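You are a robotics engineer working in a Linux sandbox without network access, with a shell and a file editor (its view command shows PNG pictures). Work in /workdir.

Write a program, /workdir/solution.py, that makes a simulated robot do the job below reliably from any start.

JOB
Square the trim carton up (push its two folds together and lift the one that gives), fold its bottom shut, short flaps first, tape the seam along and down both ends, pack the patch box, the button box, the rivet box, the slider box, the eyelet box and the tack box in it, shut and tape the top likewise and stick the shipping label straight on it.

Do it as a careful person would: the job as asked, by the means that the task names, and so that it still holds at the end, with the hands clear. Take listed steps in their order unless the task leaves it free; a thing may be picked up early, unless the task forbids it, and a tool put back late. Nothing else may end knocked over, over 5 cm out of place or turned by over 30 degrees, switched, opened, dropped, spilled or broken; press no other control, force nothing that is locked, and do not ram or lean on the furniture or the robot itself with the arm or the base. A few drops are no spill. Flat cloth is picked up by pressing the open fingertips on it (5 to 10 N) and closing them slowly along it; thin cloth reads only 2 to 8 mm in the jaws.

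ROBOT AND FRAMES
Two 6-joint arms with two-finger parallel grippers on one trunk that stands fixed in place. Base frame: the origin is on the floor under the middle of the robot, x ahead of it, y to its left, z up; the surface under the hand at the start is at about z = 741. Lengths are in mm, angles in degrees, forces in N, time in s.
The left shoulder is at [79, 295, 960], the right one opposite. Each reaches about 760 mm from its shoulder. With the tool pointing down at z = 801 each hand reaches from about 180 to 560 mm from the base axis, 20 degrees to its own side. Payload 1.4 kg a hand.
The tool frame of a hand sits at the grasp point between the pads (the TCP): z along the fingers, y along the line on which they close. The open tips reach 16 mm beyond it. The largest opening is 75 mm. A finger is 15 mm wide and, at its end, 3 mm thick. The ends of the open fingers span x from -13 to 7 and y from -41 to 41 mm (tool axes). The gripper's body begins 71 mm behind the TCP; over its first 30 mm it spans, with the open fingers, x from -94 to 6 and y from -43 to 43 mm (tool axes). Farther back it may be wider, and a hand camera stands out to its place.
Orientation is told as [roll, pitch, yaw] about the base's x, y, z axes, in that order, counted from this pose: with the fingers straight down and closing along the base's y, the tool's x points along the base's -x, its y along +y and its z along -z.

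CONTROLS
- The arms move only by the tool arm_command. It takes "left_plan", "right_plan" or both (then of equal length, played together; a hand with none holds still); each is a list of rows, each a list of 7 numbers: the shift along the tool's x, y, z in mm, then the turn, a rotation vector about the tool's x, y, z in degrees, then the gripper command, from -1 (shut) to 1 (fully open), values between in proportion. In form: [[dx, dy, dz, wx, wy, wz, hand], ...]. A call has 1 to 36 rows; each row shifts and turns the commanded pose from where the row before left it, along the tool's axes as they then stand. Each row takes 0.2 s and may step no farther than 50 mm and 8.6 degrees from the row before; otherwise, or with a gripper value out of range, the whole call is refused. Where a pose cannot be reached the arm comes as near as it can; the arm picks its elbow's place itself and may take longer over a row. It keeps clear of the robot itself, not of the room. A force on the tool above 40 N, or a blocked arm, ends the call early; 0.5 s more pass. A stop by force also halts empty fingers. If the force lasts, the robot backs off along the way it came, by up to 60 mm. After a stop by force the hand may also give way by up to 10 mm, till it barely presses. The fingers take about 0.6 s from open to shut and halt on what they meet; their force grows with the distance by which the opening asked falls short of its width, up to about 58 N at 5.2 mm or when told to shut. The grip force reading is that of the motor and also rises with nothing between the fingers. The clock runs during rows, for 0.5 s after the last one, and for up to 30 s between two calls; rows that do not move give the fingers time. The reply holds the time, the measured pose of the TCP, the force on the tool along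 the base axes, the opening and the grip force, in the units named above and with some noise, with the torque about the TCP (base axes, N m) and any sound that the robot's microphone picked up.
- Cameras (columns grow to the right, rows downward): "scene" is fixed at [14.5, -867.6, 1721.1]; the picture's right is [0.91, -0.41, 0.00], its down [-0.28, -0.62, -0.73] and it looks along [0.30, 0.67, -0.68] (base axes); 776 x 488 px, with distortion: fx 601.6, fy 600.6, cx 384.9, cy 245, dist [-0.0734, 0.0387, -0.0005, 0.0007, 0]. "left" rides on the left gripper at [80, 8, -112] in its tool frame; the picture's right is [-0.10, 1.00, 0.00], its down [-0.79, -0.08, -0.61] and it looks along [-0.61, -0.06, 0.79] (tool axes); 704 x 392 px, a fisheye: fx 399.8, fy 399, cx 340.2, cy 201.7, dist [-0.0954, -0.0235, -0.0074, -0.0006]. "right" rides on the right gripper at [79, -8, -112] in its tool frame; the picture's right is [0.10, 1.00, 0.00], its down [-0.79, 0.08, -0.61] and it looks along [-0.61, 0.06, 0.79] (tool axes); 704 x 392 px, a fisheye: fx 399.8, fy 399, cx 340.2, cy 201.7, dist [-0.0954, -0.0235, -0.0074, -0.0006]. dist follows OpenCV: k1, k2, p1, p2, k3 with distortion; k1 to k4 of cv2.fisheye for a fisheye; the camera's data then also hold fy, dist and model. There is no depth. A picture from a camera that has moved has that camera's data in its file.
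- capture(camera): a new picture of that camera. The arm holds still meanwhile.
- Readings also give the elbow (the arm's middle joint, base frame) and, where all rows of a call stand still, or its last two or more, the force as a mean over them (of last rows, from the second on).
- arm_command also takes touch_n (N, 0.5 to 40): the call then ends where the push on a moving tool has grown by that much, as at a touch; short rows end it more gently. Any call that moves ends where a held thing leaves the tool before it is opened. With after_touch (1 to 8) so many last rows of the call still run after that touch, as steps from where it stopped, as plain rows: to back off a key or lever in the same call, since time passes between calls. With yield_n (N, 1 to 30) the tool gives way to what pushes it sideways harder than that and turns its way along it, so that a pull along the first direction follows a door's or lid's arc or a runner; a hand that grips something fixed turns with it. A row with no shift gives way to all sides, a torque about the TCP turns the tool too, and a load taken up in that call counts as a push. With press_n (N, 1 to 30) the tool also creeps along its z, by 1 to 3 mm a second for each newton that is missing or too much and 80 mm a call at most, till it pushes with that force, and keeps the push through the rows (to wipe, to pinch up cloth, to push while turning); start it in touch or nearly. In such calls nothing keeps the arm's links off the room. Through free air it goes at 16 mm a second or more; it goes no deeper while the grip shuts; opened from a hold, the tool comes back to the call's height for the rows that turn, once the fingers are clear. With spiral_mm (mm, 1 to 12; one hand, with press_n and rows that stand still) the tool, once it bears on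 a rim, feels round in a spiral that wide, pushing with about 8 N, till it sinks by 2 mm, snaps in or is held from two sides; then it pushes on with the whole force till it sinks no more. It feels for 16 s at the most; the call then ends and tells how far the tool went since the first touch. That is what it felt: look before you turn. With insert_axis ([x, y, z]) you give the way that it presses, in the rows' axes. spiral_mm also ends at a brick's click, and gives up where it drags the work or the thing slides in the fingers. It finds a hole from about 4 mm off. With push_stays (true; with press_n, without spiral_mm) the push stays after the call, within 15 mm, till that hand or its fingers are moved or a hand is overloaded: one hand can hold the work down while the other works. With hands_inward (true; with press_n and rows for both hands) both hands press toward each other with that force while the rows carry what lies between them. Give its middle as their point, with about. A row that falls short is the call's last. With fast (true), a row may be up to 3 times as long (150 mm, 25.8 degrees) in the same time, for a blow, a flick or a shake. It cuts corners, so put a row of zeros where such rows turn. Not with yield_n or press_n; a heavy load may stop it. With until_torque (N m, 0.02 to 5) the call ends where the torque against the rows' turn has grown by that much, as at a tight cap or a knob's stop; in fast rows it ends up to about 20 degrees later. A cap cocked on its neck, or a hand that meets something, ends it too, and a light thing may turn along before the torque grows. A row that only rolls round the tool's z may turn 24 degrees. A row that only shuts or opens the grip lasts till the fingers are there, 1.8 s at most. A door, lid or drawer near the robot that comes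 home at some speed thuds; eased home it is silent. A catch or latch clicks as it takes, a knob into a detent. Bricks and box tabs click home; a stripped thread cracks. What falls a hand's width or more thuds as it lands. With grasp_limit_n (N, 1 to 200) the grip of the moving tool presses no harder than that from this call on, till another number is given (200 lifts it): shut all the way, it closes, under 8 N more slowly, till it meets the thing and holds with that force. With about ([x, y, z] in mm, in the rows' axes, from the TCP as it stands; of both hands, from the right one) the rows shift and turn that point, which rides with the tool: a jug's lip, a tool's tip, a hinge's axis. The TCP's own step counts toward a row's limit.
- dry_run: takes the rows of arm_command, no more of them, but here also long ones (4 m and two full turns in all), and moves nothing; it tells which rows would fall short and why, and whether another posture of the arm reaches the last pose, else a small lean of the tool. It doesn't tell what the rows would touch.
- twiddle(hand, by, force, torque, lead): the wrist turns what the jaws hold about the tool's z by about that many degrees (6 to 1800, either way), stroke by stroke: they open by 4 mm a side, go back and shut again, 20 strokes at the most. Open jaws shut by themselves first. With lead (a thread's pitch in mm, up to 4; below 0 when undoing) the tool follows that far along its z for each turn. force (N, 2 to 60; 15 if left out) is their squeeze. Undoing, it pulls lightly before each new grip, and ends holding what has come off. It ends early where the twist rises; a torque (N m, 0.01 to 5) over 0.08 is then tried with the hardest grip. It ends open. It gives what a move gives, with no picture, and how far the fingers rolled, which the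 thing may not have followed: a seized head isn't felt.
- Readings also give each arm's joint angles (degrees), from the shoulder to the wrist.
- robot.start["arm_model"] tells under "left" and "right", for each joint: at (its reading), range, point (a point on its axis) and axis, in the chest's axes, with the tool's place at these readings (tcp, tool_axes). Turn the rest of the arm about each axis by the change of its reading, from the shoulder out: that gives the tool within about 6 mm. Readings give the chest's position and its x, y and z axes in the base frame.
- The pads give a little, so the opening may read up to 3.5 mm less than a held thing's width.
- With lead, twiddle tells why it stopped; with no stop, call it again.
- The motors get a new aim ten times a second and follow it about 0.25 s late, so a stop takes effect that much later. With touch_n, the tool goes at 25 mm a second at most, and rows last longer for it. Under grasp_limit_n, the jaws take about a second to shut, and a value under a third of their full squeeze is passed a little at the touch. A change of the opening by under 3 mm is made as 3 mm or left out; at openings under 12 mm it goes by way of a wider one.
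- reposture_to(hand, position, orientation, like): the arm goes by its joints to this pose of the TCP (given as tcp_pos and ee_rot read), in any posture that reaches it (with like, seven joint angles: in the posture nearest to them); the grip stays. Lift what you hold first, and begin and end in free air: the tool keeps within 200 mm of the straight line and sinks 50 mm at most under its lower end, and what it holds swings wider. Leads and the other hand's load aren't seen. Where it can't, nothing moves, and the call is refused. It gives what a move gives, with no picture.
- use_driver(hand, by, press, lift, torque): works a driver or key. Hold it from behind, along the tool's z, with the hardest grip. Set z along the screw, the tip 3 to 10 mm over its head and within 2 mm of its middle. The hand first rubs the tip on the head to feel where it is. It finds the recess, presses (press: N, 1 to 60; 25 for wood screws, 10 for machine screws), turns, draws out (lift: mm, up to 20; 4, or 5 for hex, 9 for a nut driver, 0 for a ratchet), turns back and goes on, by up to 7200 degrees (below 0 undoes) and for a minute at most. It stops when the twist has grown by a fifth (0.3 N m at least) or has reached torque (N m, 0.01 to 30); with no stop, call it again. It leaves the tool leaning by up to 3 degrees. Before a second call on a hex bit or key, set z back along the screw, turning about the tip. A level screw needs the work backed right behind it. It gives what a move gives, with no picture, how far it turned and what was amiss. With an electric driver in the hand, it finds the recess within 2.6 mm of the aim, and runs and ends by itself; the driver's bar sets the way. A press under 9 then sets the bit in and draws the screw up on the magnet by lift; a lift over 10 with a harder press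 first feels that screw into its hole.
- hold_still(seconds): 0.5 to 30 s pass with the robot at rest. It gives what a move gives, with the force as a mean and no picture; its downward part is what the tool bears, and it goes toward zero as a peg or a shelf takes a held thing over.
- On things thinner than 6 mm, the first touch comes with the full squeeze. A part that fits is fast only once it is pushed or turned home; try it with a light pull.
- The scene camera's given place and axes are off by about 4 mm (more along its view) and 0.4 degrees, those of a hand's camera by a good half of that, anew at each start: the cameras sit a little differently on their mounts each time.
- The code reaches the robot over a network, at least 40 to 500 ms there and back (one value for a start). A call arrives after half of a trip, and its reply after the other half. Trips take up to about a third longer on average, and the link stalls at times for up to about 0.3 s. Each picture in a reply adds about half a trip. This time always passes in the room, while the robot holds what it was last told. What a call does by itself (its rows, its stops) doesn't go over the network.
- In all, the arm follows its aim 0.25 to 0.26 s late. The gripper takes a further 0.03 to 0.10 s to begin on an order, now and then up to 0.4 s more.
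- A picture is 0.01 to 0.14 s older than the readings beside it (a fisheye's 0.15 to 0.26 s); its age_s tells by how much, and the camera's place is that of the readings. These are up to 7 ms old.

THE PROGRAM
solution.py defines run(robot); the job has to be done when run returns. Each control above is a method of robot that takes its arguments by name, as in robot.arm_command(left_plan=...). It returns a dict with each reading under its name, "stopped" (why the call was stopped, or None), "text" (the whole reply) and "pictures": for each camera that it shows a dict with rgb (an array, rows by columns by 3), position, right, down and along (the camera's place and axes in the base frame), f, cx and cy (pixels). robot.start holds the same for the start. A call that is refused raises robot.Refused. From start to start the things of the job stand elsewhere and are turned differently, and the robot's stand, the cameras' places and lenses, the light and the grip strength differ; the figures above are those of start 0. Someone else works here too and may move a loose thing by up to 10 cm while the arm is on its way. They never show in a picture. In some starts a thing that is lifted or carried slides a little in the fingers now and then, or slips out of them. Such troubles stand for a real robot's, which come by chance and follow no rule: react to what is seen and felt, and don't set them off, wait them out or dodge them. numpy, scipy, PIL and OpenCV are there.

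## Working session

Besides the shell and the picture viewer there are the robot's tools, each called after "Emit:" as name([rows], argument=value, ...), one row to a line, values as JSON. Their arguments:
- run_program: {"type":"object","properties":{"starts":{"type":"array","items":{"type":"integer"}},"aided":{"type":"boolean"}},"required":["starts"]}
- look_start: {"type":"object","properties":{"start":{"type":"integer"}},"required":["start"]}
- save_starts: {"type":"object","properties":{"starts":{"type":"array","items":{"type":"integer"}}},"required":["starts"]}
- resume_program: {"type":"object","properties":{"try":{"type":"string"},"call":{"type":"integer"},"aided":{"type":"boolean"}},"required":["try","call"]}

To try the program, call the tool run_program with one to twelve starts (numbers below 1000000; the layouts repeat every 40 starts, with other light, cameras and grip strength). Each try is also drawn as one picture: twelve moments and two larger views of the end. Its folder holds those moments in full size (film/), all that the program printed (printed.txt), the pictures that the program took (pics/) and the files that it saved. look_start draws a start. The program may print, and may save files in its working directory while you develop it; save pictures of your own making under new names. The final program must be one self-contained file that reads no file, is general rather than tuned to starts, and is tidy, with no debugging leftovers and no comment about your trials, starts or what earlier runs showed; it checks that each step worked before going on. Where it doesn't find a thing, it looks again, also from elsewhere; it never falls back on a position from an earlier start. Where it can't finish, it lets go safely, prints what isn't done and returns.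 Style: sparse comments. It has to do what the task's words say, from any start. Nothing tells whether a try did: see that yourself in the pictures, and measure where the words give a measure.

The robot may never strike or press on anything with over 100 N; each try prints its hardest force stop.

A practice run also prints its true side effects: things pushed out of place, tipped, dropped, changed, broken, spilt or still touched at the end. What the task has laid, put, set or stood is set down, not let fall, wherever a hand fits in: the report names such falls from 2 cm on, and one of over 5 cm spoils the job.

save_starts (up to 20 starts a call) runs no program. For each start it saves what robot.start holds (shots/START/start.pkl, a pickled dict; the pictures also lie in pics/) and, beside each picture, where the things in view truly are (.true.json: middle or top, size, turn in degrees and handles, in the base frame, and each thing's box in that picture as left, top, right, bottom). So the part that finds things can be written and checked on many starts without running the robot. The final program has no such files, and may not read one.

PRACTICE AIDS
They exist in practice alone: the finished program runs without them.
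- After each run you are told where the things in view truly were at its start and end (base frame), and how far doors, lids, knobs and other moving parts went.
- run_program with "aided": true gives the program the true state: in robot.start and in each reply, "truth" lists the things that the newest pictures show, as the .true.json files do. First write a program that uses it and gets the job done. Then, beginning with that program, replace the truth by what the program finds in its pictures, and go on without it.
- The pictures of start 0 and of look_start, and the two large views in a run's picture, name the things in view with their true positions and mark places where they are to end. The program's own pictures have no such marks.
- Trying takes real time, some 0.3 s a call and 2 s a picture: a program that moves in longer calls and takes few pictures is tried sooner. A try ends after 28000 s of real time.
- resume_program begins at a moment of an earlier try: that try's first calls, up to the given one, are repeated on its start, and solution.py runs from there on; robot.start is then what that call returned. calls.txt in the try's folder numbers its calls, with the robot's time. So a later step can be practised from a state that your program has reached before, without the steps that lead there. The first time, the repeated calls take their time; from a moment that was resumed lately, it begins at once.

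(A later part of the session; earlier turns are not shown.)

```bash
cd /workdir && cat tmp/rs2.py; cat tmp/rs3.py | head -60; ls runs/101_start102; ls runs/101_start102/film
```

```text
import glob,re,sys
for d in sorted(sum((glob.glob('/workdir/runs/%s_start*'%r) for r in sys.argv[1].split(',')),[])):
    L=open(d+'/log.txt').read().split('over the seam')[1:]
    for k,seg in enumerate(L):
        out=[];snap='';bare=[]
        for l in seg.split('\n'):
            if 'snap' in l: snap=''.join(w.strip()[0] for w in l.split('heard')[1].split(','))
            m=re.match(r'#(\d+) roll \((.*?)\) at (\S+)',l)
            if m and snap: out.append('%s:%s@%s'%(snap,m[2].replace(' ',''),m[3])); snap=''
            m=re.match(r'#\d+ bare \w+ sup (\S+)',l)
            if m: bare.append(m[1])
            if l.startswith('=='): break
        odd=len(out)!=1 or any(int(x)<20 for b in bare for x in b.split(','))
        if odd or len(sys.argv)>2: print(d.split('/')[-1].replace('_start',':').ljust(7),k,' '.join(out),'|',' '.join(bare))
        else: print('.',end='')
import glob,re,sys
keys=sys.argv[2:]
for d in sorted(sum((glob.glob('/workdir/runs/%s_start*'%r) for r in sys.argv[1].split(',')),[])):
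    L=open(d+'/log.txt').read().split('over the seam')[1:]
    for k,seg in enumerate(L):
        out={};snap=''
        for l in seg.split('\n'):
            if 'snap' in l: snap='*'
            m=re.match(r'#(\d+) roll \((.*?)\) at (\S+)',l)
            if m: out[m[2].replace(' ','')]=snap+m[3]; snap=''
            if l.startswith('=='): break
        print(d.split('/')[-1].replace('_start',':').ljust(6),k,' '.join(next((v for r,v in out.items() if r.startswith(x)),'').ljust(11) for x in keys))
calls.txt
film
film.png
log.txt
pics
printed.txt
see_030_survey.pkl
see_033_box.pkl
see_037_box.pkl
see_046_box.pkl
see_048_box.pkl
see_052_box.pkl
see_061_box.pkl
see_063_box.pkl
see_067_box.pkl
see_076_box.pkl
see_089_carton.pkl
see_102_carton.pkl
see_115_carton.pkl
see_136_carton.pkl
see_151_carton.pkl
see_159_carton.pkl
see_168_carton.pkl
see_170_gun.pkl
see_173_gun.pkl
see_183_gun.pkl
see_217_carton.pkl
see_227_carton.pkl
see_255_carton.pkl
see_257_gun.pkl
see_259_gun.pkl
see_312_gun.pkl
see_315_carton.pkl
see_321_carton.pkl
see_329_carton.pkl
see_331_gun.pkl
see_334_gun.pkl
see_383_gun.pkl
see_386_carton.pkl
see_388_end.pkl
see_397_carton.pkl
see_405_carton.pkl
see_413_carton.pkl
see_422_carton.pkl
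see_433_carton.pkl
see_436_box.pkl
see_440_box.pkl
see_449_box.pkl
see_451_box.pkl
see_455_box.pkl
see_469_packed.pkl
see_472_box.pkl
see_478_carton.pkl
see_493_search.pkl
see_495_box.pkl
see_499_box.pkl
see_508_box.pkl
see_510_box.pkl
see_514_box.pkl
see_527_packed.pkl
see_530_box.pkl
see_533_box.pkl
see_547_packed.pkl
see_550_box.pkl
see_553_box.pkl
see_567_packed.pkl
see_570_box.pkl
see_574_box.pkl
see_588_packed.pkl
see_591_box.pkl
see_595_box.pkl
see_609_packed.pkl
see_613_carton.pkl
see_647_carton.pkl
see_658_carton.pkl
see_686_carton.pkl
see_688_gun.pkl
see_691_gun.pkl
see_744_gun.pkl
see_750_carton.pkl
see_756_carton.pkl
see_758_gun.pkl
see_761_gun.pkl
see_810_gun.pkl
see_813_carton.pkl
see_815_end.pkl
see_818_end.pkl
see_821_gun.pkl
see_824_gun.pkl
see_834_gun.pkl
see_842_carton.pkl
see_850_carton.pkl
see_853_label.pkl
see_869_label.pkl
see_878_label.pkl
see_880_label.pkl
see_894_label.pkl
see_897_carton.pkl
see_899_inspect.pkl
see_902_inspect.pkl
solution.py
state.txt
00_0s.png
01_43s.png
02_127s.png
03_182s.png
04_290s.png
05_417s.png
06_640s.png
07_882s.png
08_1086s.png
09_1274s.png
10_1575s.png
11_1787s.png
```

```bash
cd /workdir && ls runs/101_start102/pics | grep png | tr '\n' ' ' | cut -c1-3000; cat tmp/lib.py; python3 tmp/rs2.py 096,101; echo; grep -a -c "over the seam" runs/{088,090,092,094,096,101}_start*/log.txt | sed 's/runs.//;s/.log.txt//' | tr '\n' ' '
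```

```text
000_left.png 000_right.png 000_scene.png 002_left.png 003_right.png 006_left.png 007_right.png 009_left.png 010_right.png 013_left.png 014_right.png 017_left.png 018_right.png 021_left.png 022_right.png 025_left.png 026_right.png 028_left.png 029_right.png 032_left.png 033_right.png 035_left.png 036_right.png 040_left.png 045_left.png 056_left.png 059_left.png 063_left.png 075_left.png 077_left.png 082_left.png 093_left.png 107_left.png 108_right.png 122_left.png 123_right.png 137_left.png 138_right.png 161_left.png 162_right.png 178_left.png 179_right.png 187_left.png 188_right.png 198_left.png 199_right.png 201_right.png 204_right.png 215_right.png 247_left.png 248_right.png 250_left.png 251_right.png 261_left.png 262_right.png 288_left.png 289_right.png 291_left.png 292_right.png 294_right.png 296_right.png 353_right.png 355_left.png 356_right.png 358_left.png 359_right.png 361_left.png 362_right.png 370_left.png 371_right.png 373_right.png 376_right.png 428_right.png 430_left.png 431_right.png 433_left.png 442_left.png 443_right.png 450_left.png 451_right.png 459_left.png 460_right.png 468_left.png 469_right.png 480_left.png 481_right.png 484_left.png 488_left.png 497_left.png 500_left.png 504_left.png 518_left.png 521_left.png 526_left.png 527_right.png 531_left.png 533_left.png 535_left.png 537_left.png 539_left.png 541_left.png 543_left.png 545_left.png 549_left.png 558_left.png 561_left.png 565_left.png 578_left.png 581_left.png 584_left.png 599_left.png 602_left.png 605_left.png 619_left.png 622_left.png 626_left.png 641_left.png 644_left.png 648_left.png 662_left.png 666_left.png 667_right.png 697_left.png 698_right.png 700_left.png 701_right.png 712_left.png 713_right.png 737_left.png 738_right.png 740_left.png 741_right.png 743_right.png 746_right.png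 801_right.png 803_left.png 804_right.png 806_left.png 807_right.png 809_left.png 810_right.png 812_left.png 813_right.png 815_right.png 818_right.png 869_right.png 871_left.png 872_right.png 874_left.png 877_right.png 880_right.png 883_right.png 893_right.png 900_left.png 901_right.png 909_left.png 910_right.png 913_right.png 929_left.png 938_left.png 940_left.png 955_left.png 957_left.png 958_right.png 960_left.png 963_right.png 
import glob,pickle,json,os,sys
src = "".join(open(f).read() for f in sorted(glob.glob("/workdir/src/*.py")))
exec(src)
np.set_printoptions(suppress=True, linewidth=200, precision=1)
def note(*a,**k): pass
def scene_cam(run, img=None):
    d=glob.glob('/workdir/runs/%s'%run)[0]; j=json.load(open(d+'/pics/000_scene.json'))
    j=j.get('camera',j); j['rgb']=cv2.imread(img or d+'/pics/000_scene.png')[...,::-1].copy(); return Cam(j)
def edges_of(b):
    c,R,h=b; P=[c+R@(h*V(i,j,0)) for i,j in ((1,1),(1,-1),(-1,-1),(-1,1))]; return list(zip(P,P[1:]+P[:1]))
def draw(cam,img,segs,col=(0,255,255),sc=1):
    for a,b in segs:
        uv=(cam.project(np.linspace(a,b,12))+0.5)*sc-0.5; cv2.polylines(img,[np.round(uv*8).astype(np.int32)],False,col,1,cv2.LINE_AA,3)
    return img
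def load(f):
    kind, vs, args = pickle.load(open(f,'rb')); out=[]
    for v in vs:
        c=object.__new__(Cam); c.__dict__.update(v); c.rgb=cv2.imdecode(v['rgb'],1); out.append(c)
    def un(x):
        if isinstance(x,tuple) and len(x)==2 and isinstance(x[0],str) and x[0]=='Carton':
            c=object.__new__(Carton); c.__dict__.update(x[1]); return c
        return x
    return kind,out,[un(x) for x in args]
def save(f,ims,cols=None,gamma=1):
    if not isinstance(ims,list): ims=[ims]
    cols=cols or len(ims)
    ims=[np.dstack([i]*3) if i.ndim==2 else i for i in ims]
    h=max(i.shape[0] for i in ims); w=max(i.shape[1] for i in ims)
    ims=[np.pad(i,((0,h-i.shape[0]+2),(0,w-i.shape[1]+2),(0,0))) for i in ims]
    while len(ims)%cols: ims.append(ims[0]*0)
    m=np.vstack([np.hstack(ims[k:k+cols]) for k in range(0,len(ims),cols)])[:,:,::-1]
    cv2.imwrite(f,(255*(np.clip(m,0,255)/255.)**gamma).astype(np.uint8))
def I(v): return ",".join("%d" % round(x) for x in np.ravel(v))
def surveys():
    d={}
    for f in sorted(glob.glob('/workdir/runs/*/see_*survey.pkl')): d[int(f.split('/')[-2].split('start')[1])]=f
    return dict(sorted(d.items()))
def seen(views): return {n:t for v in views for n,t in v.truth.items()}
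_d=open('/workdir/devlib.py').read()
exec(_d[_d.index('def true_carton'):_d.index('LAYOUT = ')])
def cartons(pat='*'):
    return sorted(glob.glob('/workdir/runs/%s/see_*_carton.pkl'%pat))
def name(f): return f.split('/')[-2].replace('_start',':')+':'+f.split('see_')[1][:3]
def path(n,kind):
    a,b,c=n.split(':'); return '/workdir/runs/%s_start%s/see_%s_%s.pkl'%(a,b,c,kind)
WB=pickle.load(open('/workdir/tmp/wb.pkl','rb')) if os.path.exists('/workdir/tmp/wb.pkl') else {}
_load=load
def load(f):
    k,vs,a=_load(f); st=int(f.split('/')[-2].split('start')[1])
    for v in vs:
        if not hasattr(v,'gain'): v.gain=WOOD/WB.get(st,WB[0])[getattr(v,'side','left')]
        if not hasattr(v,'robot'): v.robot=np.zeros((0,4))
    return k,vs,a
......096:21  1 rsr:134,-46,47,-6,-2@142,6,-55 s:134,-46,38,-4,-1@142,0,-54 | 
......096:54  1 rsr:134,-46,47,-6,-2@143,6,-56 sr:134,-46,42,-4,-1@141,0,-54 s:134,-46,38@139,-9,-44 | 
.096:57  1 rsr:134,-46,47,-6,-2@137,6,-58 s:134,-46,38,-4,-1@137,-1,-57 | 
.....096:69  1 sr:-136,-39,-3,5,1@-137,0,-39 rsr:134,-46,47,-6,-2@145,6,-51 s:134,-46,42,-4,-1@144,3,-50 | 
101:100 0 s:136,-4,51@137,-7,2 s:134,-46,34,-4,-1@123,-1,-54 | 
...101:101 1  | 
101:101 2 rsr:134,-46,47,-6,-2@142,5,-56 s:134,-46,38,-4,-1@141,-1,-54 | 
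101:102 0  | 
.101:102 2  | 
.101:109 0 s:92,12,33,1,-6@96,0,6 s:134,-46,38,-4,-1@127,0,-57 | 
.101:109 2 rsr:134,-46,47,-6,-2@140,6,-59 s:134,-46,42,-4,-1@138,1,-57 | 
.101:82  1 rsr:134,-46,47,-6,-2@140,5,-59 srs:134,-46,38,-4,-1@140,-1,-55 | 
101:88  0  | 
...101:89  1 rsr:134,-46,47,-6,-2@141,5,-58 s:134,-46,38,-4,-1@141,0,-54 | 
......
088_start0:2 088_start1:2 088_start11:2 088_start15:2 088_start2:1 088_start3:2 088_start4:1 088_start5:2 088_start6:2 088_start7:2 090_start10:2 090_start12:2 090_start13:2 090_start14:2 090_start18:2 090_start2:2 090_start4:2 090_start57:4 090_start8:0 090_start9:2 092_start20:3 092_start21:1 092_start22:0 092_start23:2 092_start24:2 092_start25:2 092_start26:1 092_start27:2 092_start28:2 092_start29:1 094_start20:2 094_start21:1 094_start22:0 094_start26:2 094_start29:3 094_start41:2 094_start43:2 094_start45:2 094_start55:2 094_start56:3 096_start20:5 096_start21:2 096_start22:2 096_start48:1 096_start51:2 096_start54:2 096_start57:2 096_start62:2 096_start66:2 096_start69:2 101_start100:3 101_start101:3 101_start102:4 101_start109:3 101_start82:2 101_start88:3 101_start89:2 101_start92:2 101_start96:2 101_start99:2 
```

```bash
cd /workdir && ls runs/101_start88 | grep gun | tr '\n' ' '; cat > tmp/vg.py <<'E'
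exec(open('/workdir/tmp/lib.py').read())
ims=[]
for n in sys.argv[1:]:
    k,vs,a=load(path(n,'gun')); v=vs[0]; g=fit_gun(v,a[0]) or a[0]
    c=v.project((g[0]+g[1]@ROLLER)[None])[0].astype(int)
    im=np.pad(v.rgb,((100,100),(100,100),(0,0)))[c[1]+20:c[1]+180,c[0]+10:c[0]+190]
    im=cv2.resize(im,None,fx=2,fy=2,interpolation=cv2.INTER_CUBIC).copy()
    cv2.putText(im,n,(4,16),0,0.5,(255,255,0),1); ims.append(im)
save('/workdir/tmp/m.png',ims,4,0.8)
E
python3 tmp/vg.py 101:102:257 101:102:312 101:102:331 101:102:383 101:102:688 101:102:744 101:102:758 101:102:810
```

```text
see_146_gun.pkl see_149_gun.pkl see_159_gun.pkl see_233_gun.pkl see_236_gun.pkl see_292_gun.pkl see_311_gun.pkl see_314_gun.pkl see_365_gun.pkl see_644_gun.pkl see_647_gun.pkl see_674_gun.pkl see_677_gun.pkl see_726_gun.pkl see_737_gun.pkl see_740_gun.pkl see_750_gun.pkl Traceback (most recent call last):
  File "/workdir/tmp/vg.py", line 7, in <module>
    im=cv2.resize(im,None,fx=2,fy=2,interpolation=cv2.INTER_CUBIC).copy()
       ~~~~~~~~~~^^^^^^^^^^^^^^^^^^^^^^^^^^^^^^^^^^^^^^^^^^^^^^^^^
cv2.error: OpenCV(4.12.0) /io/opencv/modules/imgproc/src/resize.cpp:4208: error: (-215:Assertion failed) !ssize.empty() in function 'resize'
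```

View /workdir/tmp/m.png

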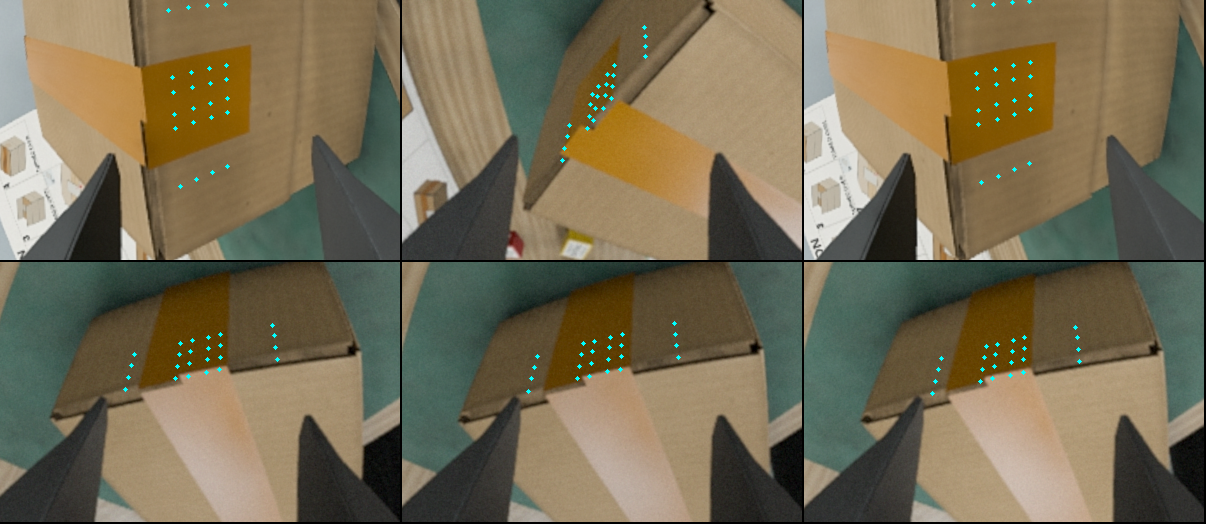

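```bash
cd /workdir && cat > tmp/vg.py <<'E'
exec(open('/workdir/tmp/lib.py').read())
ims=[]
for n in sys.argv[1:]:
    k,vs,a=load(path(n,'gun')); v=vs[0]
    im=cv2.resize(v.rgb,None,fx=.55,fy=.55,interpolation=cv2.INTER_AREA).copy()
    cv2.putText(im,n,(4,16),0,0.5,(255,255,0),1); ims.append(im)
save('/workdir/tmp/m.png',ims,4,0.8)
E
python3 tmp/vg.py 101:102:257 101:102:312 101:102:331 101:102:383 101:102:688 101:102:744 101:102:758 101:102:810
```

```text
(no output)
```

View /workdir/tmp/m.png

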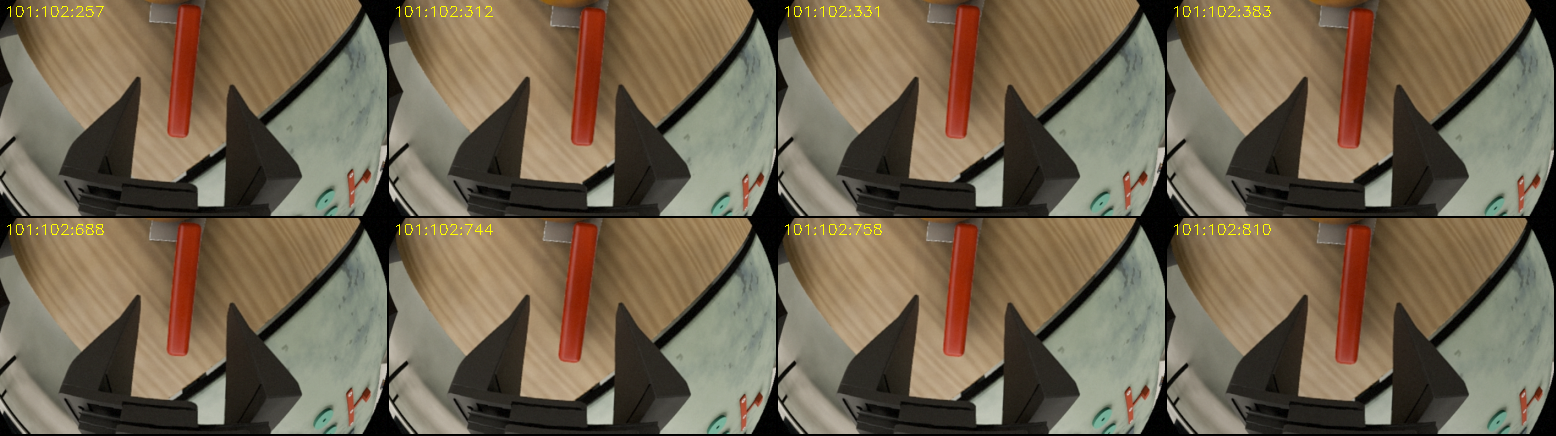

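```bash
cd /workdir && cat > tmp/vc.py <<'E'
exec(open('/workdir/tmp/lib.py').read())
ims=[]
for n in sys.argv[2:]:
    k,vs,a=load(path(n,sys.argv[1]))
    for v in vs:
        im=cv2.resize(v.rgb,None,fx=.8,fy=.8,interpolation=cv2.INTER_AREA).copy()
        cv2.putText(im,n,(4,16),0,0.5,(255,255,0),1); ims.append(im)
save('/workdir/tmp/m.png',ims,2,0.8)
E
python3 tmp/vc.py carton 101:102:315 101:102:750 101:88:295; cat runs/101_start102/state.txt | cut -c1-400 | head -30
```

```text
{"n": 1, "step": null, "cmd": {"left": [[331.056932821499, 289.114447849773, 1028.600969099399], [[-0.9757485896190096, 0.0007270815238885984, 0.2188930359992554], [-0.0009744902794736906, 0.9999701450469195, -0.007665466948447895], [-0.2188920743773261, -0.007692877699544903, -0.9757187501567705]]], "right": [[352.0523702111857, -81.86651989942663, 946.5216801163979], [[-0.7279767417839949, -0.22
{"n": 2, "step": null, "cmd": {"left": [[330.61656728830474, 288.6651916053702, 1028.7125412772734], [[-0.9758507789555102, 0.0022789422994183156, 0.2184263345705357], [0.00016621790453816472, 0.9999530334743901, -0.009690367225903726], [-0.21843815963226731, -0.009420046038134866, -0.9758053254359227]]], "right": [[352.10259163484915, -82.17577830438356, 946.5576987981208], [[-0.7285028297258719,
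{"n": 3, "step": null, "cmd": {"left": [[330.61656728830474, 288.6651916053702, 1028.7125412772734], [[-0.9758507789555102, 0.0022789422994183156, 0.2184263345705357], [0.00016621790453816472, 0.9999530334743901, -0.009690367225903726], [-0.21843815963226731, -0.009420046038134866, -0.9758053254359227]]], "right": [[352.10259163484915, -82.17577830438356, 946.5576987981208], [[-0.7285028297258719,
{"n": 4, "step": null, "cmd": {"left": [[476.4595091069998, 248.94489299698432, 1020.9095127470072], [[-0.6941613057739033, 0.675639882088952, 0.24829585436953222], [0.6387371550156982, 0.7372100453038626, -0.22030931869879788], [-0.3318959601572774, 0.0056655832800705614, -0.9432989837784066]]], "right": [[432.2894382172038, -58.51127138876032, 947.2593117699932], [[-0.8079028916920752, -0.354960
{"n": 5, "step": null, "cmd": {"left": [[476.1736579080695, 249.17689706467672, 1020.8282492527577], [[-0.6954179028476496, 0.6747377395558765, 0.24723050624468543], [0.6379425918535891, 0.7380416552395962, -0.2198266695156024], [-0.33079176213760514, 0.004847468434486105, -0.9436913224946356]]], "right": [[432.0181806939615, -58.89003410131815, 946.7777006521908], [[-0.8076386498338112, -0.355047
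{"n": 6, "step": null, "cmd": {"left": [[476.1736579080695, 249.17689706467672, 1020.8282492527577], [[-0.6954179028476496, 0.6747377395558765, 0.24723050624468543], [0.6379425918535891, 0.7380416552395962, -0.2198266695156024], [-0.33079176213760514, 0.004847468434486105, -0.9436913224946356]]], "right": [[432.0181806939615, -58.89003410131815, 946.7777006521908], [[-0.8076386498338112, -0.355047
{"n": 7, "step": null, "cmd": {"left": [[491.28667759155394, 288.6248757018627, 909.309471767669], [[-0.002697075302496942, 0.9995682865117166, -0.02925690319980879], [0.9947176072240242, -0.0003204965066840303, -0.102648814705773], [-0.10261387656318015, -0.02937920832867217, -0.9942873098127399]]], "right": [[374.56778523959883, -43.94432125153111, 959.5949037506609], [[-0.34482437035011804, -0.
{"n": 8, "step": null, "cmd": {"left": [[491.4047204987371, 288.9537515244565, 909.5626649387664], [[-0.003752209283514672, 0.9996001312626682, -0.028026746246199677], [0.9947112659767676, 0.0008541579264315356, -0.10270719426180488], [-0.10264218559826231, -0.02826389912755984, -0.9943167170181332]]], "right": [[374.647904914627, -43.634134257615926, 959.7402750628848], [[-0.345065679214377, -0.6
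{"n": 9, "step": null, "cmd": {"left": [[491.4047204987371, 288.9537515244565, 909.5626649387664], [[-0.003752209283514672, 0.9996001312626682, -0.028026746246199677], [0.9947112659767676, 0.0008541579264315356, -0.10270719426180488], [-0.10264218559826231, -0.02826389912755984, -0.9943167170181332]]], "right": [[374.647904914627, -43.634134257615926, 959.7402750628848], [[-0.345065679214377, -0.6
{"n": 10, "step": null, "cmd": {"left": [[552.51429323857, 360.37376211700075, 960.8586710288935], [[0.156088031866536, 0.3315828784210169, 0.9304242693771823], [0.7459860528265551, 0.5778358922129594, -0.3310747508625626], [-0.6474112566956843, 0.7457603344295568, -0.1571629355007979]]], "right": [[348.7207953528994, -99.41976346645697, 958.449222117686], [[-0.5351389447600253, 0.8431785401116324
{"n": 11, "step": null, "cmd": {"left": [[552.544965544648, 360.71842714689865, 960.7339040229765], [[0.1546248994937242, 0.3310453857450894, 0.9308598675597957], [0.7464585916688664, 0.578080583845884, -0.32957913997116767], [-0.6472176692429588, 0.7458094871730224, -0.15772602024531293]]], "right": [[349.2028977627712, -99.20101358087675, 958.3763204780419], [[-0.5349916957787887, 0.843214901312
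{"n": 12, "step": null, "cmd": {"left": [[552.544965544648, 360.71842714689865, 960.7339040229765], [[0.1546248994937242, 0.3310453857450894, 0.9308598675597957], [0.7464585916688664, 0.578080583845884, -0.32957913997116767], [-0.6472176692429588, 0.7458094871730224, -0.15772602024531293]]], "right": [[349.2028977627712, -99.20101358087675, 958.3763204780419], [[-0.5349916957787887, 0.843214901312
{"n": 13, "step": null, "cmd": {"left": [[337.22672207726833, 256.7511790493098, 921.616138392885], [[-0.8478578396536365, 0.5205679112446233, 0.10072801755359584], [0.23905087778940606, 0.5448645510092839, -0.803727129616492], [-0.47327767913348956, -0.6573672267734834, -0.5864098972546048]]], "right": [[508.4241737278209, -164.16052961211767, 894.2566989848708], [[-0.15522219817672772, -0.977694
{"n": 14, "step": null, "cmd": {"left": [[337.17774654658865, 256.94277038136727, 921.2898398780421], [[-0.8488775195487503, 0.5190720992648277, 0.09985545838643638], [0.2392856796573961, 0.5458014254363525, -0.8030212746263597], [-0.47132719029953957, -0.6577727265222009, -0.5875250802543588]]], "right": [[508.08614061059507, -164.26960772922496, 893.5408961372887], [[-0.15697969474984835, -0.977
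{"n": 15, "step": null, "cmd": {"left": [[337.17774654658865, 256.94277038136727, 921.2898398780421], [[-0.8488775195487503, 0.5190720992648277, 0.09985545838643638], [0.2392856796573961, 0.5458014254363525, -0.8030212746263597], [-0.47132719029953957, -0.6577727265222009, -0.5875250802543588]]], "right": [[508.08614061059507, -164.26960772922496, 893.5408961372887], [[-0.15697969474984835, -0.977
{"n": 16, "step": null, "cmd": {"left": [[391.60004611316333, 75.16812099836562, 901.5795012132556], [[-0.7545062940680307, -0.4242071237577506, 0.5007679785738117], [-0.19118542282577197, 0.872000900207771, 0.4506246377371823], [-0.627828309580458, 0.24425958771358905, -0.7390323859610824]]], "right": [[522.6818856086757, -262.72104902514616, 957.3421447959822], [[-0.6600772064532028, 0.198515391
{"n": 17, "step": null, "cmd": {"left": [[391.6256489970855, 75.37737224851017, 901.4462081211672], [[-0.7548059400795036, -0.42324373131140147, 0.5011314565324139], [-0.19067756013431877, 0.8725644780582122, 0.4497480402316644], [-0.6276225465053972, 0.24391796886781772, -0.7393199331693137]]], "right": [[522.8733547728923, -262.8256651955155, 957.1494076383333], [[-0.6609398493965022, 0.19795489
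{"n": 18, "step": null, "cmd": {"left": [[391.6256489970855, 75.37737224851017, 901.4462081211672], [[-0.7548059400795036, -0.42324373131140147, 0.5011314565324139], [-0.19067756013431877, 0.8725644780582122, 0.4497480402316644], [-0.6276225465053972, 0.24391796886781772, -0.7393199331693137]]], "right": [[522.8733547728923, -262.8256651955155, 957.1494076383333], [[-0.6609398493965022, 0.19795489
{"n": 19, "step": null, "cmd": {"left": [[400.3748454502323, 114.97363883064759, 910.1309667690132], [[-0.6678001929393922, -0.25684571869093253, 0.6986223436880965], [-0.37954105408571126, 0.9248948384353648, -0.02276238342370139], [-0.6403057789631585, -0.28035658477331843, -0.7151284463651435]]], "right": [[502.2312408774791, -353.11034992108614, 906.9394515441044], [[-0.2649439498622548, -0.68
{"n": 20, "step": null, "cmd": {"left": [[400.7914176733759, 114.8601840051627, 910.3992837789459], [[-0.6678764623938723, -0.256982237050843, 0.6984992203435807], [-0.37989516599924755, 0.9247430307530197, -0.023021510031339766], [-0.6400161668510025, -0.28073200194146586, -0.7152404136060029]]], "right": [[502.70719543500013, -352.9911195928089, 907.2136773928873], [[-0.26363825076839903, -0.683
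{"n": 21, "step": null, "cmd": {"left": [[400.7914176733759, 114.8601840051627, 910.3992837789459], [[-0.6678764623938723, -0.256982237050843, 0.6984992203435807], [-0.37989516599924755, 0.9247430307530197, -0.023021510031339766], [-0.6400161668510025, -0.28073200194146586, -0.7152404136060029]]], "right": [[502.70719543500013, -352.9911195928089, 907.2136773928873], [[-0.26363825076839903, -0.683
{"n": 22, "step": null, "cmd": {"left": [[479.4025847014832, 59.57042500603638, 1040.9077318973355], [[-0.27017288513219107, 0.20917764033251685, 0.9398145172981035], [0.6726422672113208, 0.7394073385924593, 0.02879527732857939], [-0.688882422841635, 0.6399386708275542, -0.3404695361986177]]], "right": [[429.8720236615395, -309.17288302458337, 1011.1194101474965], [[-0.7749567498671235, 0.53599684
{"n": 23, "step": null, "cmd": {"left": [[479.07870562035134, 59.529065049141764, 1040.161840584997], [[-0.2708084783701691, 0.21070802060845806, 0.9392895709492887], [0.6734402140154268, 0.7386939604900367, 0.028451904723600447], [-0.6878524886846671, 0.6402603867074785, -0.34194384191486726]]], "right": [[429.5661157824982, -309.07208728571175, 1011.0826049763158], [[-0.7752655088276593, 0.53554
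{"n": 24, "step": null, "cmd": {"left": [[479.07870562035134, 59.529065049141764, 1040.161840584997], [[-0.2708084783701691, 0.21070802060845806, 0.9392895709492887], [0.6734402140154268, 0.7386939604900367, 0.028451904723600447], [-0.6878524886846671, 0.6402603867074785, -0.34194384191486726]]], "right": [[429.5661157824982, -309.07208728571175, 1011.0826049763158], [[-0.7752655088276593, 0.53554
{"n": 25, "step": null, "cmd": {"left": [[421.50610433648086, 165.69226545762103, 978.3168215784397], [[0.466702477445407, 0.69172157885319, 0.5510989519997018], [0.6438310337361512, -0.6929404090870349, 0.3245230183708587], [0.6063583078878026, 0.2033589112951367, -0.7687488248136045]]], "right": [[322.3673036823265, -475.9983798472394, 1031.2728737473785], [[-0.8332591460066622, 0.51264104413078
{"n": 26, "step": null, "cmd": {"left": [[421.7358914804149, 165.92248311545984, 978.9041790172345], [[0.46493956525668023, 0.6920912454940198, 0.5521239974584201], [0.6441121751146203, -0.6922793672444726, 0.32537483546934887], [0.6074131267333972, 0.2043501543873392, -0.7676524655557542]]], "right": [[322.1399371035778, -475.9950664747633, 1031.0865740767047], [[-0.8329254033048087, 0.5132529888
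{"n": 27, "step": null, "cmd": {"left": [[421.7358914804149, 165.92248311545984, 978.9041790172345], [[0.46493956525668023, 0.6920912454940198, 0.5521239974584201], [0.6441121751146203, -0.6922793672444726, 0.32537483546934887], [0.6074131267333972, 0.2043501543873392, -0.7676524655557542]]], "right": [[322.1399371035778, -475.9950664747633, 1031.0865740767047], [[-0.8329254033048087, 0.5132529888
{"n": 28, "step": null, "cmd": {"left": [[278.32254423098976, 142.55373509167777, 1065.121548563688], [[-0.5595316994289753, 0.7821465677837437, 0.27417334633080664], [0.7071983459654575, 0.6230561252033513, -0.33417295568359145], [-0.43219761313297905, 0.006914575236117381, -0.9017524116138864]]], "right": [[278.2521211087997, -142.29799934662518, 1065.136743556652], [[-0.5593420185917459, -0.782
{"n": 29, "step": null, "cmd": {"left": [[278.07260294751103, 142.84003890478988, 1065.1234788044717], [[-0.5584808263330385, 0.782448589570963, 0.27545121400490735], [0.7075209905888228, 0.6226608229113312, -0.3342267904994975], [-0.4330279604073823, 0.008228261650847155, -0.9013429320828045]]], "right": [[278.10785084450157, -141.94198111071847, 1065.3680779180768], [[-0.5588786151641982, -0.782
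{"n": 30, "step": null, "cmd": {"left": [[278.07260294751103, 142.84003890478988, 1065.1234788044717], [[-0.5584808263330385, 0.782448589570963, 0.27545121400490735], [0.7075209905888228, 0.6226608229113312, -0.3342267904994975], [-0.4330279604073823, 0.008228261650847155, -0.9013429320828045]]], "right": [[278.10785084450157, -141.94198111071847, 1065.3680779180768], [[-0.5588786151641982, -0.782
```

View /workdir/tmp/m.png

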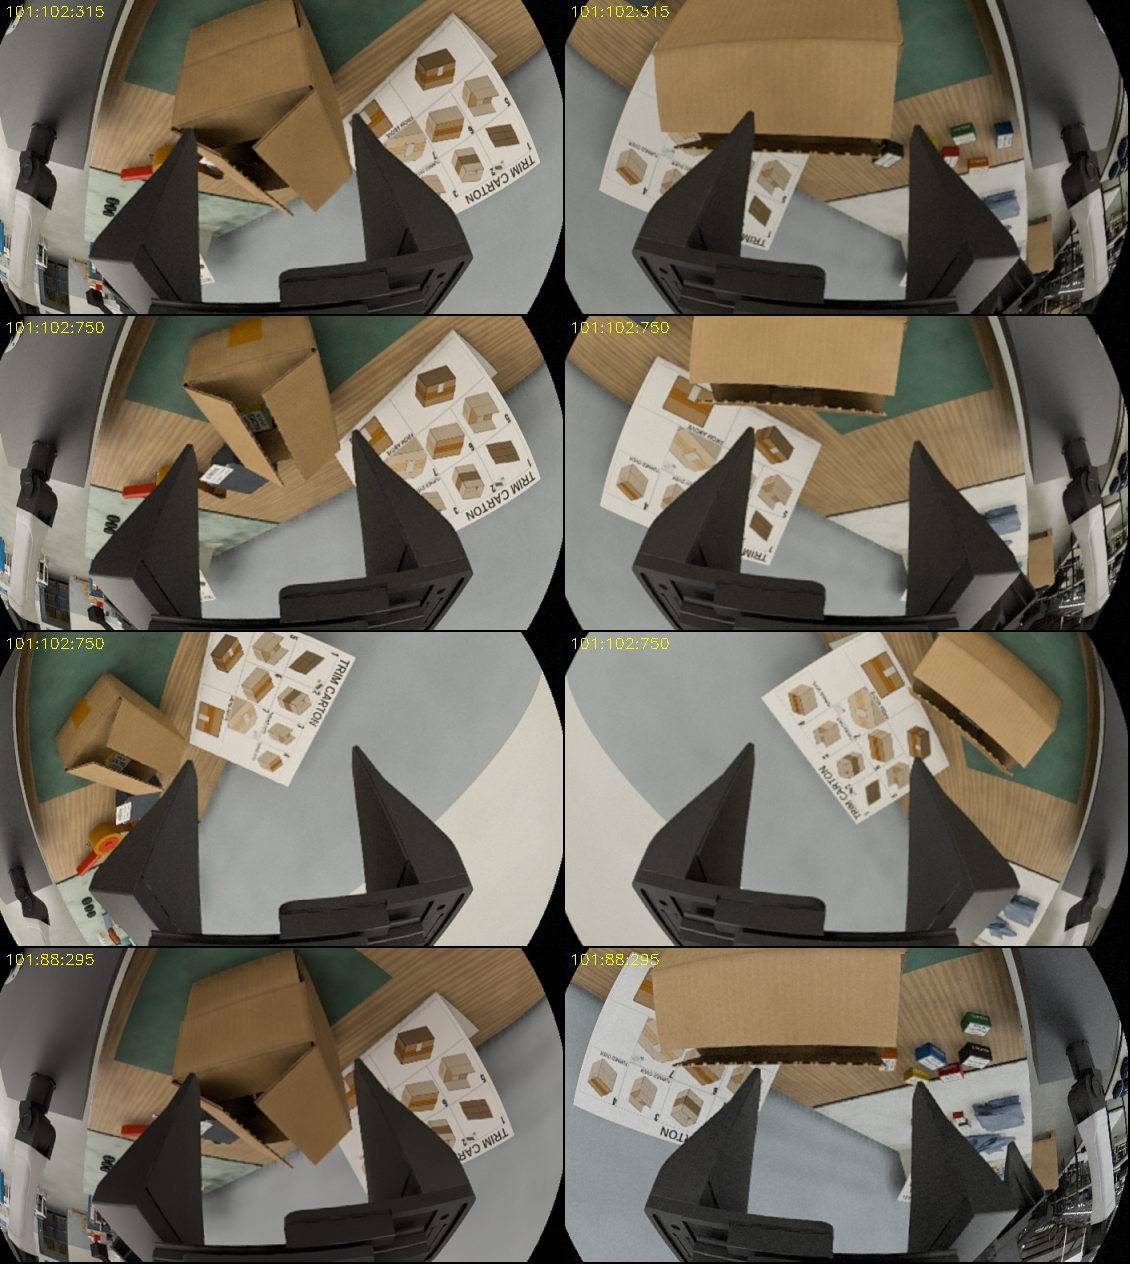

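```bash
cd /workdir && cat > tmp/rs4.py <<'E'
import glob,re,sys
for d in sorted(sum((glob.glob('/workdir/runs/%s_start*'%r) for r in sys.argv[1].split(',')),[])):
    T=open(d+'/log.txt').read().split('over the seam')
    for k,seg in enumerate(T[1:]):
        g=[l for l in T[k].split('\n') if re.match(r'#\d+ gun \d',l)][-2]
        w=[l for l in T[k].split('\n') if ' watch C ' in l][-1]
        rows=[];snap=0;n=0
        for l in seg.split('\n'):
            if 'snap' in l: snap+=1
            m=re.match(r'#(\d+) roll \((.*?)\) at (\S+) F (\S+) w \S+ lean (\S+)',l)
            if m:
                n+=1
                if m[2].startswith(('-136, -49','-136, -39','-136, -28')): rows.append('%s/%s'%(m[3],m[5]))
            if l.startswith('=='): break
        if n>25 and (not snap or len(sys.argv)>2):
            print(d.split('/')[-1].replace('_start',':').ljust(7),k,'ok' if snap else 'NO',' '.join(rows),'| gun',g.split(' e ')[1].split('tilt')[0],'| C',re.search(r'yaw (\S+)',w)[1],w.split(' e ')[1].split(' fl')[0])
E
python3 tmp/rs4.py 088,090,092,094,096; python3 tmp/rs4.py 101 all
```

```text
101:100 0 ok -137,4,-52/-4 -137,2,-39/-4 -137,0,-23/-4 | gun 1,-3,0 0.1  | C 52 1,-1,0 -0.3 sh 1
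101:100 1 ok -139,4,-52/-5 -139,2,-37/-4 -139,1,-22/-4 | gun 1,-4,0 0.3  | C 53 1,-2,0 0.1 sh -0
101:100 2 ok -139,1,-50/-4 -139,2,-41/-4 -139,1,-30/-4 | gun 1,-4,0 0.1  | C 50 0,-2,1 -0.2 sh 1
101:101 0 ok -135,7,-53/-5 -135,2,-30/-4 -135,1,-25/-4 | gun 2,0,0 0.0  | C 51 1,-1,0 -0.6 sh 1
101:101 2 ok -136,3,-48/-4 -136,2,-41/-4 -136,1,-31/-4 | gun 3,-1,0 -0.3  | C 52 0,-1,1 -0.3 sh -0
101:102 0 NO -140,5,-50/-4 -139,3,-41/-4 -139,-1,-22/-4 | gun -1,-2,0 0.6  | C 52 0,0,0 -0.3 sh 0
101:102 1 ok -138,4,-51/-4 -137,1,-36/-4 -137,0,-24/-3 | gun 0,-3,0 0.3  | C 52 -1,1,0 -0.1 sh -0
101:102 2 NO -139,3,-49/-4 -139,2,-42/-4 -139,2,-29/-4 | gun 0,-3,0 -0.1  | C 51 -1,1,1 0.0 sh -0
101:102 3 ok -140,2,-50/-4 -139,1,-43/-4 -139,0,-31/-4 | gun 0,-2,0 0.2  | C 51 -2,0,1 0.2 sh 0
101:109 0 ok -137,7,-51/-5 -136,1,-34/-4 -136,0,-23/-4 | gun 2,2,0 0.3  | C 53 0,-2,0 -0.1 sh -0
101:109 1 ok -138,5,-52/-4 -137,2,-35/-4 -137,1,-24/-4 | gun 1,2,0 0.2  | C 52 -1,-2,0 -0.7 sh 0
101:109 2 ok -137,4,-51/-4 -137,2,-40/-4 -138,2,-30/-4 | gun 0,2,0 -0.0  | C 52 0,-1,1 -0.5 sh -1
101:82  0 ok -138,5,-51/-4 -138,1,-36/-4 -138,0,-25/-4 | gun 3,2,0 0.0  | C 51 -1,0,0 -0.8 sh 1
101:82  1 ok -138,4,-51/-4 -137,1,-42/-4 -137,1,-29/-4 | gun 1,1,0 -0.5  | C 51 0,-1,1 -0.3 sh -0
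101:88  0 NO -137,5,-51/-5 -136,2,-40/-5 -136,2,-22/-4 | gun -5,2,0 -0.5  | C 52 0,1,0 -0.4 sh 1
101:88  1 ok -137,6,-51/-5 -136,1,-34/-4 -136,1,-23/-4 | gun -4,2,0 -0.6  | C 53 1,1,0 0.1 sh -0
101:88  2 ok -139,2,-50/-4 -138,0,-41/-3 -138,0,-30/-3 | gun -6,1,0 -0.1  | C 51 0,1,1 -0.2 sh -0
101:89  0 ok -138,6,-51/-4 -138,1,-37/-4 -138,-1,-23/-4 | gun 0,1,0 0.4  | C 52 1,0,0 -0.2 sh -0
101:89  1 ok -138,4,-52/-4 -139,2,-42/-4 -138,-1,-29/-4 | gun -1,2,0 -0.1  | C 50 0,-1,1 -0.6 sh -0
101:92  0 ok -137,3,-51/-4 -136,2,-37/-4 -136,1,-25/-4 | gun -2,-1,0 -0.5  | C 52 1,1,0 -0.5 sh 1
101:92  1 ok -137,2,-50/-4 -136,1,-42/-4 -136,1,-28/-3 | gun 0,-1,0 -0.7  | C 51 1,1,1 -0.3 sh -0
101:96  0 ok -135,5,-51/-5 -135,3,-40/-5 -135,0,-24/-4 | gun 1,-1,0 -0.1  | C 51 0,-1,0 -0.6 sh 1
101:96  1 ok -137,2,-51/-4 -137,1,-41/-4 -137,0,-28/-4 | gun 0,-1,0 0.2  | C 50 1,-1,1 -0.3 sh 0
101:99  0 ok -134,4,-50/-5 -134,2,-40/-4 -134,0,-24/-4 | gun -1,-1,0 -0.7  | C 52 -1,-2,0 0.0 sh -1
101:99  1 ok -137,2,-50/-4 -136,1,-40/-4 -136,0,-30/-4 | gun -1,-1,0 -0.2  | C 51 -1,-1,1 -0.4 sh 0
```

```bash
cd /workdir && grep -n "ROLLER\|GUN_HEIGHT\|^LONG\|LONG," src/*.py | head; sed -n '/^def gun_blocks/,/^def feeder/p' src/b_shapes.py; sed -n '/^def gun_grip/,/^def /p' src/e_grips.py; cat t2.py; sed -n '/^def note/,/^def dump/p' devlib.py
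```

```text
src/b_shapes.py:5:LONG, SHORT, BOARD = 121.5, 86.5, 1.75
src/b_shapes.py:10:GUN_HEIGHT, ROLLER, HUB = 769.0, V(173, -36, 0), V(61, 26.5, 26)
src/b_shapes.py:70:        return block(self.centre, (LONG, SHORT, HINGE[0]), self.R)
src/d_see.py:232:            shape.outline(block(carton.centre + carton.end * way * HINGE[0], (LONG, SHORT, 0), carton.R))
src/d_see.py:401:    shapes = [gun_shape(V(*spot[:2], GUN_HEIGHT) - rz(yaw) @ HUB * V(1, 1, 0), rz(yaw), 12) for yaw in range(0, 360, 8)]
src/d_see.py:407:    shape = search(views, blobs(views, "tape", GUN_HEIGHT + 10, 130, table), gun_about)
src/e_grips.py:166:        at = carton.centre + carton.R @ self.hub + out * ((LONG, SHORT)[self.axis] + BOARD + off)
src/e_grips.py:180:        self.roller, self.top, self.trim, self.cut = held[0] + held[1] @ ROLLER, carton.top(), np.zeros(3), False
src/e_grips.py:195:        return self.arms.bend("right", holding(self.held, at - G @ ROLLER, G), seam * push + EZ * lift, self.roller)
src/f_job.py:22:LONG_FOLD = ((0, 66, 32, 75, 80, 75), (10, 66, 28, 75, 240, 70), (20, 66, 20, 75, 360, 62), (30, 66, 20, 75, 430, 54), (42, 64, 25, 75, 470, 44),
def gun_blocks(origin, R):
    """The gun's origin lies 65 mm ahead of the middle of its handle; R's columns run ahead, toward the roll and up."""
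    return [block(origin + R @ V(*at), half, R) for at, half in
            (((-62, 0, 0), (63, 12, 16)), ((61, 28, 0), (56, 56, 29)), ((140, -15, 0), (43, 32, 29)))]


def feeder_blocks(label):
def gun_grip(gun, flip):
    """Flip 1 has the camera over the handle's end; flip -1, the grip for taping, has it over the roll."""
    origin, G = gun
    tilt = 25 if flip > 0 else 20
    fingers, closing = V(sin(tilt), 0, -cos(tilt)), EY * flip
    return origin + G @ V(-35, 0, -6), G @ np.column_stack([np.cross(closing, fingers), closing, fingers])


def gun_spheres(held):
def spy_label(job):
    a = job.arms
    if REC.mock: return
    v = a.picture("right"); t = REC.cur.get("shipping label"); dump("note", [v], "label")
    if not t: a.picture("scene"); t = REC.cur.get("shipping label")
    p, R = a.pose("right"); tip = a.point("right", TIP)
    print("#%d" % REC.n, "tip", I(tip), "pitch %.0f head %.0f" % (np.degrees(np.arcsin(-R[2, 2])), heading(R[:, 2])), "w", a.width("right"), t and (I(t["centre"]), "in hand", I((V(*t["centre"]) - tip) @ R), t["yaw"], t["tilt"], t["foot_top_z"]))
def run(robot):
    job = mkjob(robot); a = job.arms; play_ = a.play
    def play2(paths, **kw):
        play_(paths, **kw); spy_label(job)
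    a.play = play2
    play(job, 19, 19)
def note(text, job=None, *frame, roller=None, cams=(), clamp=None, keep=None, found=0, check=None, error=None):
    if not text: return
    if text.startswith("   support"): SUPPORT.append(text.split()[-1]); return
    if error:
        if REC.mock: raise error
        text += " %s %s" % (error, where(error))
    if keep: dump(*keep)
    if not isinstance(found, int) or found is True: text += against(text, found, seen(keep[1]) if keep else REC.truth if "found" in text else REC.cur)
    if check:
        T = seen(check); text += " table %d %d %d" % (job.table.near, job.table.left, job.table.right)
        for n, f in [("carton", job.carton), ("gun", job.gun), ("label", job.label), *job.boxes.items()]: text += "\n     " + n + against(n, f, T)
    elif job and not REC.mock:
        a = job.arms; C = job.carton
        if frame:
            pivot, right = frame
            for s in SIDES: pt = TIP if s == "left" or a.grip[s] < 0 else Squaring.PUSHER; P = a.point(s, pt) - pivot; F = a.force(s, pt); text += " | %s u%d h%d F %d,%d" % (s[0], P @ right, P[2], F @ right, F[2])
        if clamp:
            for s in SIDES: text += " | %s %s F %s" % (s[0], I(a.point(s, TIP)), I(a.force(s, TIP)))
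        if roller is not None:
            text += " at %s F %s w %.1f" % (I((a.point("right", roller) - C.top()) @ C.R), I(a.force("right", roller) @ C.R), a.width("right")); G = a.pose("right")[1] @ job.gun_held[1]; text += " lean %.0f" % np.degrees(np.arctan2(-G[:, 0] @ C.seam, -G[2, 0]))
        if SPY:
            for c in cams: dump("note", [a.picture(c)], text, C, job.gun_held)
            a.picture("scene")
        K = (SPY or text == "packed") and REC.cur and true_carton(REC.cur, C)
        if K:
            text += "  >" + show(K)
            if text.startswith("packed"): text += "".join("\n     %s %s %s" % (n, I((V(*t["centre"]) - K.centre) @ K.R), t["tilt"]) for n, t in REC.cur.items() if n in BOXES and norm((V(*t["centre"]) - K.centre)[:2]) < 120)
    if SUPPORT: text += " sup " + " ".join(SUPPORT); SUPPORT.clear()
    print("#%d" % REC.n, text)
SPY = False
def true_carton(T, like):
    """The true carton, labelled as near as possible to the carton 'like'."""
    names = ("front", "left", "back", "right")
    g = [v["now"] if "back" not in k else 180 - v["now"] for k, v in T.items() if k.endswith("wall") and k.startswith("trim")]
    g = g[0] if g else 90
    d = V(-cos(g), sin(g), 0) * 86.5
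    L = {"front": -d, "back": d, "left": V(-121.5, 0, 0), "right": V(121.5, 0, 0)}
    d = V(cos(g), sin(g), 0) * 86.5; L["front"], L["back"] = -d, d
    A, B, W = [], [], []
    for n, t in T.items():
        k = n.split()
        if n == "trim carton": A.append(L["front"]); B.append(t["centre"])
        elif n.startswith("trim carton") and k[-1] == "wall": A.append(L[k[2]]); B.append(t["centre"])
        elif n.startswith("trim carton") and k[-1] == "flap":
            A.append(L[k[2]] + EZ * (50.5 if k[2] in ("front", "back") else 47) * (1 if k[3] == "top" else -1)); B.append(t["pivot"])
    if len(A) < 3: return None
    A, B = np.array(A, float), np.array(B, float)
    best = None
    for sx in (1, -1):
        A2 = A * V(sx, 1, 1)
        r, e = Rot.align_vectors(B - B.mean(0), A2 - A2.mean(0))
        if best is None or e < best[0] - 1 or (sx == HAND and e < best[0] + 1): best = (e, r.as_matrix(), A2, sx)
    e, R, A2, sx = best
    c = B.mean(0) - R @ A2.mean(0)
    S = max((np.diag(s) for s in ((1, 1, 1), (-1, -1, 1), (1, -1, -1), (-1, 1, -1))), key=lambda S: np.trace(like.R.T @ R @ S))
    g = g if sx == 1 else 180 - g
    out = Carton(c, R @ S, g if S[2, 2] > 0 else 180 - g, like.flaps)
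    for i, o in enumerate((-EY, EX, EY, -EX)):
        o = S @ o
        nm = "front" if o[1] < -.5 else "back" if o[1] > .5 else "right" if o[0] * sx > 0 else "left"
        for k, top in ((i, S[2, 2] > 0), (i + 4, S[2, 2] < 0)):
            t = T.get("trim carton %s %s flap" % (nm, "top" if top else "bottom"))
            if t: out.flaps[k] = t["now"]
    out.err = e
    return out
HAND = 1
def show(C):
    return "C %s yaw %.0f up %s sh %.0f fl %s|%s" % (I(C.centre), C.yaw, I(C.R[2] * 100), C.shear, I(C.flaps[:4]), I(C.flaps[4:]))

def level(C):
    up = np.argmax(np.abs(C.R[2])); axis = np.cross(C.R[:, up] * np.sign(C.R[2, up]), EZ)
    R = from_rotvec(np.degrees(axis)) @ C.R
    return Carton(C.centre, R, C.shear, C.flaps)
LAYOUT = dict(near=[223,178,273,268,223,328,223,223,178,198,223,178,223,268,178,220,220,220,173,220, 273,268,173,268,223,223,178,223,223,218], edge=[512,567,562,467,417,607,462,512,512,562,512,512,462,612,467,417,467,467,562,467, 612,517,612,512,462,612,512,467,512,417], foot=[685,660,730,680,660,770,690,690,630,640,700,585,675,745,615,665,640,680,655,655, 744,744,632,734,690,692,636,698,682,664], leaf={20:(49,-2),21:(76,-1),22:(20,10),23:(-56,-2),24:(-37,0),25:(146,2),26:(56,1),27:(-72,-6),28:(-27,-1),29:(-178,5)},
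  label=[(613,-339),(567,-272),(538,-352),(643,-463),(528,-514),(582,-309),(523,-462),(516,-414),(450,-415),(571,-299),(529,-416),(449,-405),(498,-456),(558,-303),(450,-465),(540,-513),(483,-465),(671,-459),(516,-362),(580,-399),(609,-307),(588,-416),(442,-306),(540,-406),(486,-451),(547,-315),(568,-332),(522,-450),(500,-415),(643,-555)])
MODEL = {'left': {'at': [14.68, 11.43, 0.0, 97.04, 71.39, 90.0, 14.83], 'range': [[-148.0, 173.0], [-88.0, 118.0], [0.0, 0.0], [2.0, 175.0], [-88.0, 88.0], [2.0, 178.0], [-118.0, 118.0]], 'point': [[60.0, 300.0, -40.9], [79.3, 294.9, 0.0], [79.3, 294.9, 0.0], [130.0, 281.6, 258.8], [373.1, 217.9, 238.0], [411.5, 207.9, 164.1], [373.4, 217.9, 128.7]], 'axis': [[0.0, 0.0, -1.0], [0.2535, 0.9673, 0.0], [0.0, 0.0, 0.0], [0.2535, 0.9673, 0.0], [0.2535, 0.9673, 0.0], [0.9673, -0.2535, 0.0024], [-0.0023, 0.0007, 1.0]], 'slides': [False, False, False, False, False, False, False], 'tcp': [329.7, 217.7, -2.4], 'tool_axes': [[-1.0, -0.0025, -0.0023], [-0.0025, 1.0, -0.0007], [0.0023, -0.0007, -1.0]]}, 'right': {'at': [44.82, 18.21, 0.0, 88.3, 73.09, 90.15, 44.75], 'range': [[-148.0, 173.0], [-88.0, 118.0], [0.0, 0.0], [2.0, 175.0], [-88.0, 88.0], [2.0, 178.0], [-118.0, 118.0]], 'point': [[60.0, -300.0, -40.9], [74.2, -285.9, 0.0], [74.2, -285.9, 0.0], [132.7, -227.7, 250.8], [311.4, -50.2, 238.7], [339.8, -22.0, 165.0], [312.0, -49.7, 129.4]], 'axis': [[0.0, 0.0, 1.0], [-0.7049, 0.7093, 0.0], [0.0, 0.0, 0.0], [-0.7049, 0.7093, 0.0], [-0.7049, 0.7093, 0.0], [-0.7093, -0.7049, -0.0071], [0.0069, 0.0031, -1.0]], 'slides': [False, False, False, False, False, False, False], 'tcp': [268.9, -49.3, -1.9], 'tool_axes': [[-1.0, -0.0012, -0.0069], [-0.0012, 1.0, 0.0031], [0.0069, 0.0031, -1.0]]}}
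def inspect(job, top=True):
    a, C = job.arms, job.carton
    for s, way in (("left", 1), ("right", -1)):
        at = C.top() + C.seam * way * 123 - EZ * 40; best = None
        for d, h, side, spin in itertools.product((140, 100, 60), (110, 170), (0, 60, -60, 120), (0, 40, -40, 80, -80, 120, -120)):
            q = a.gaze(s, at + C.seam * way * d + EZ * h + C.across * side, at, spin)
            if q is not None and a.kin[s].margin(q) > 5 and a.clearance({OTHER[s]: a.aim(OTHER[s]), s: q}, [s]) > 15: best = q; break
        if best is not None:
            a.travel(still=2, grip=OPEN, **{s: best}); dump("inspect", [a.picture(s)], C, way); a.travel(**{s: WATCH[0]})
```

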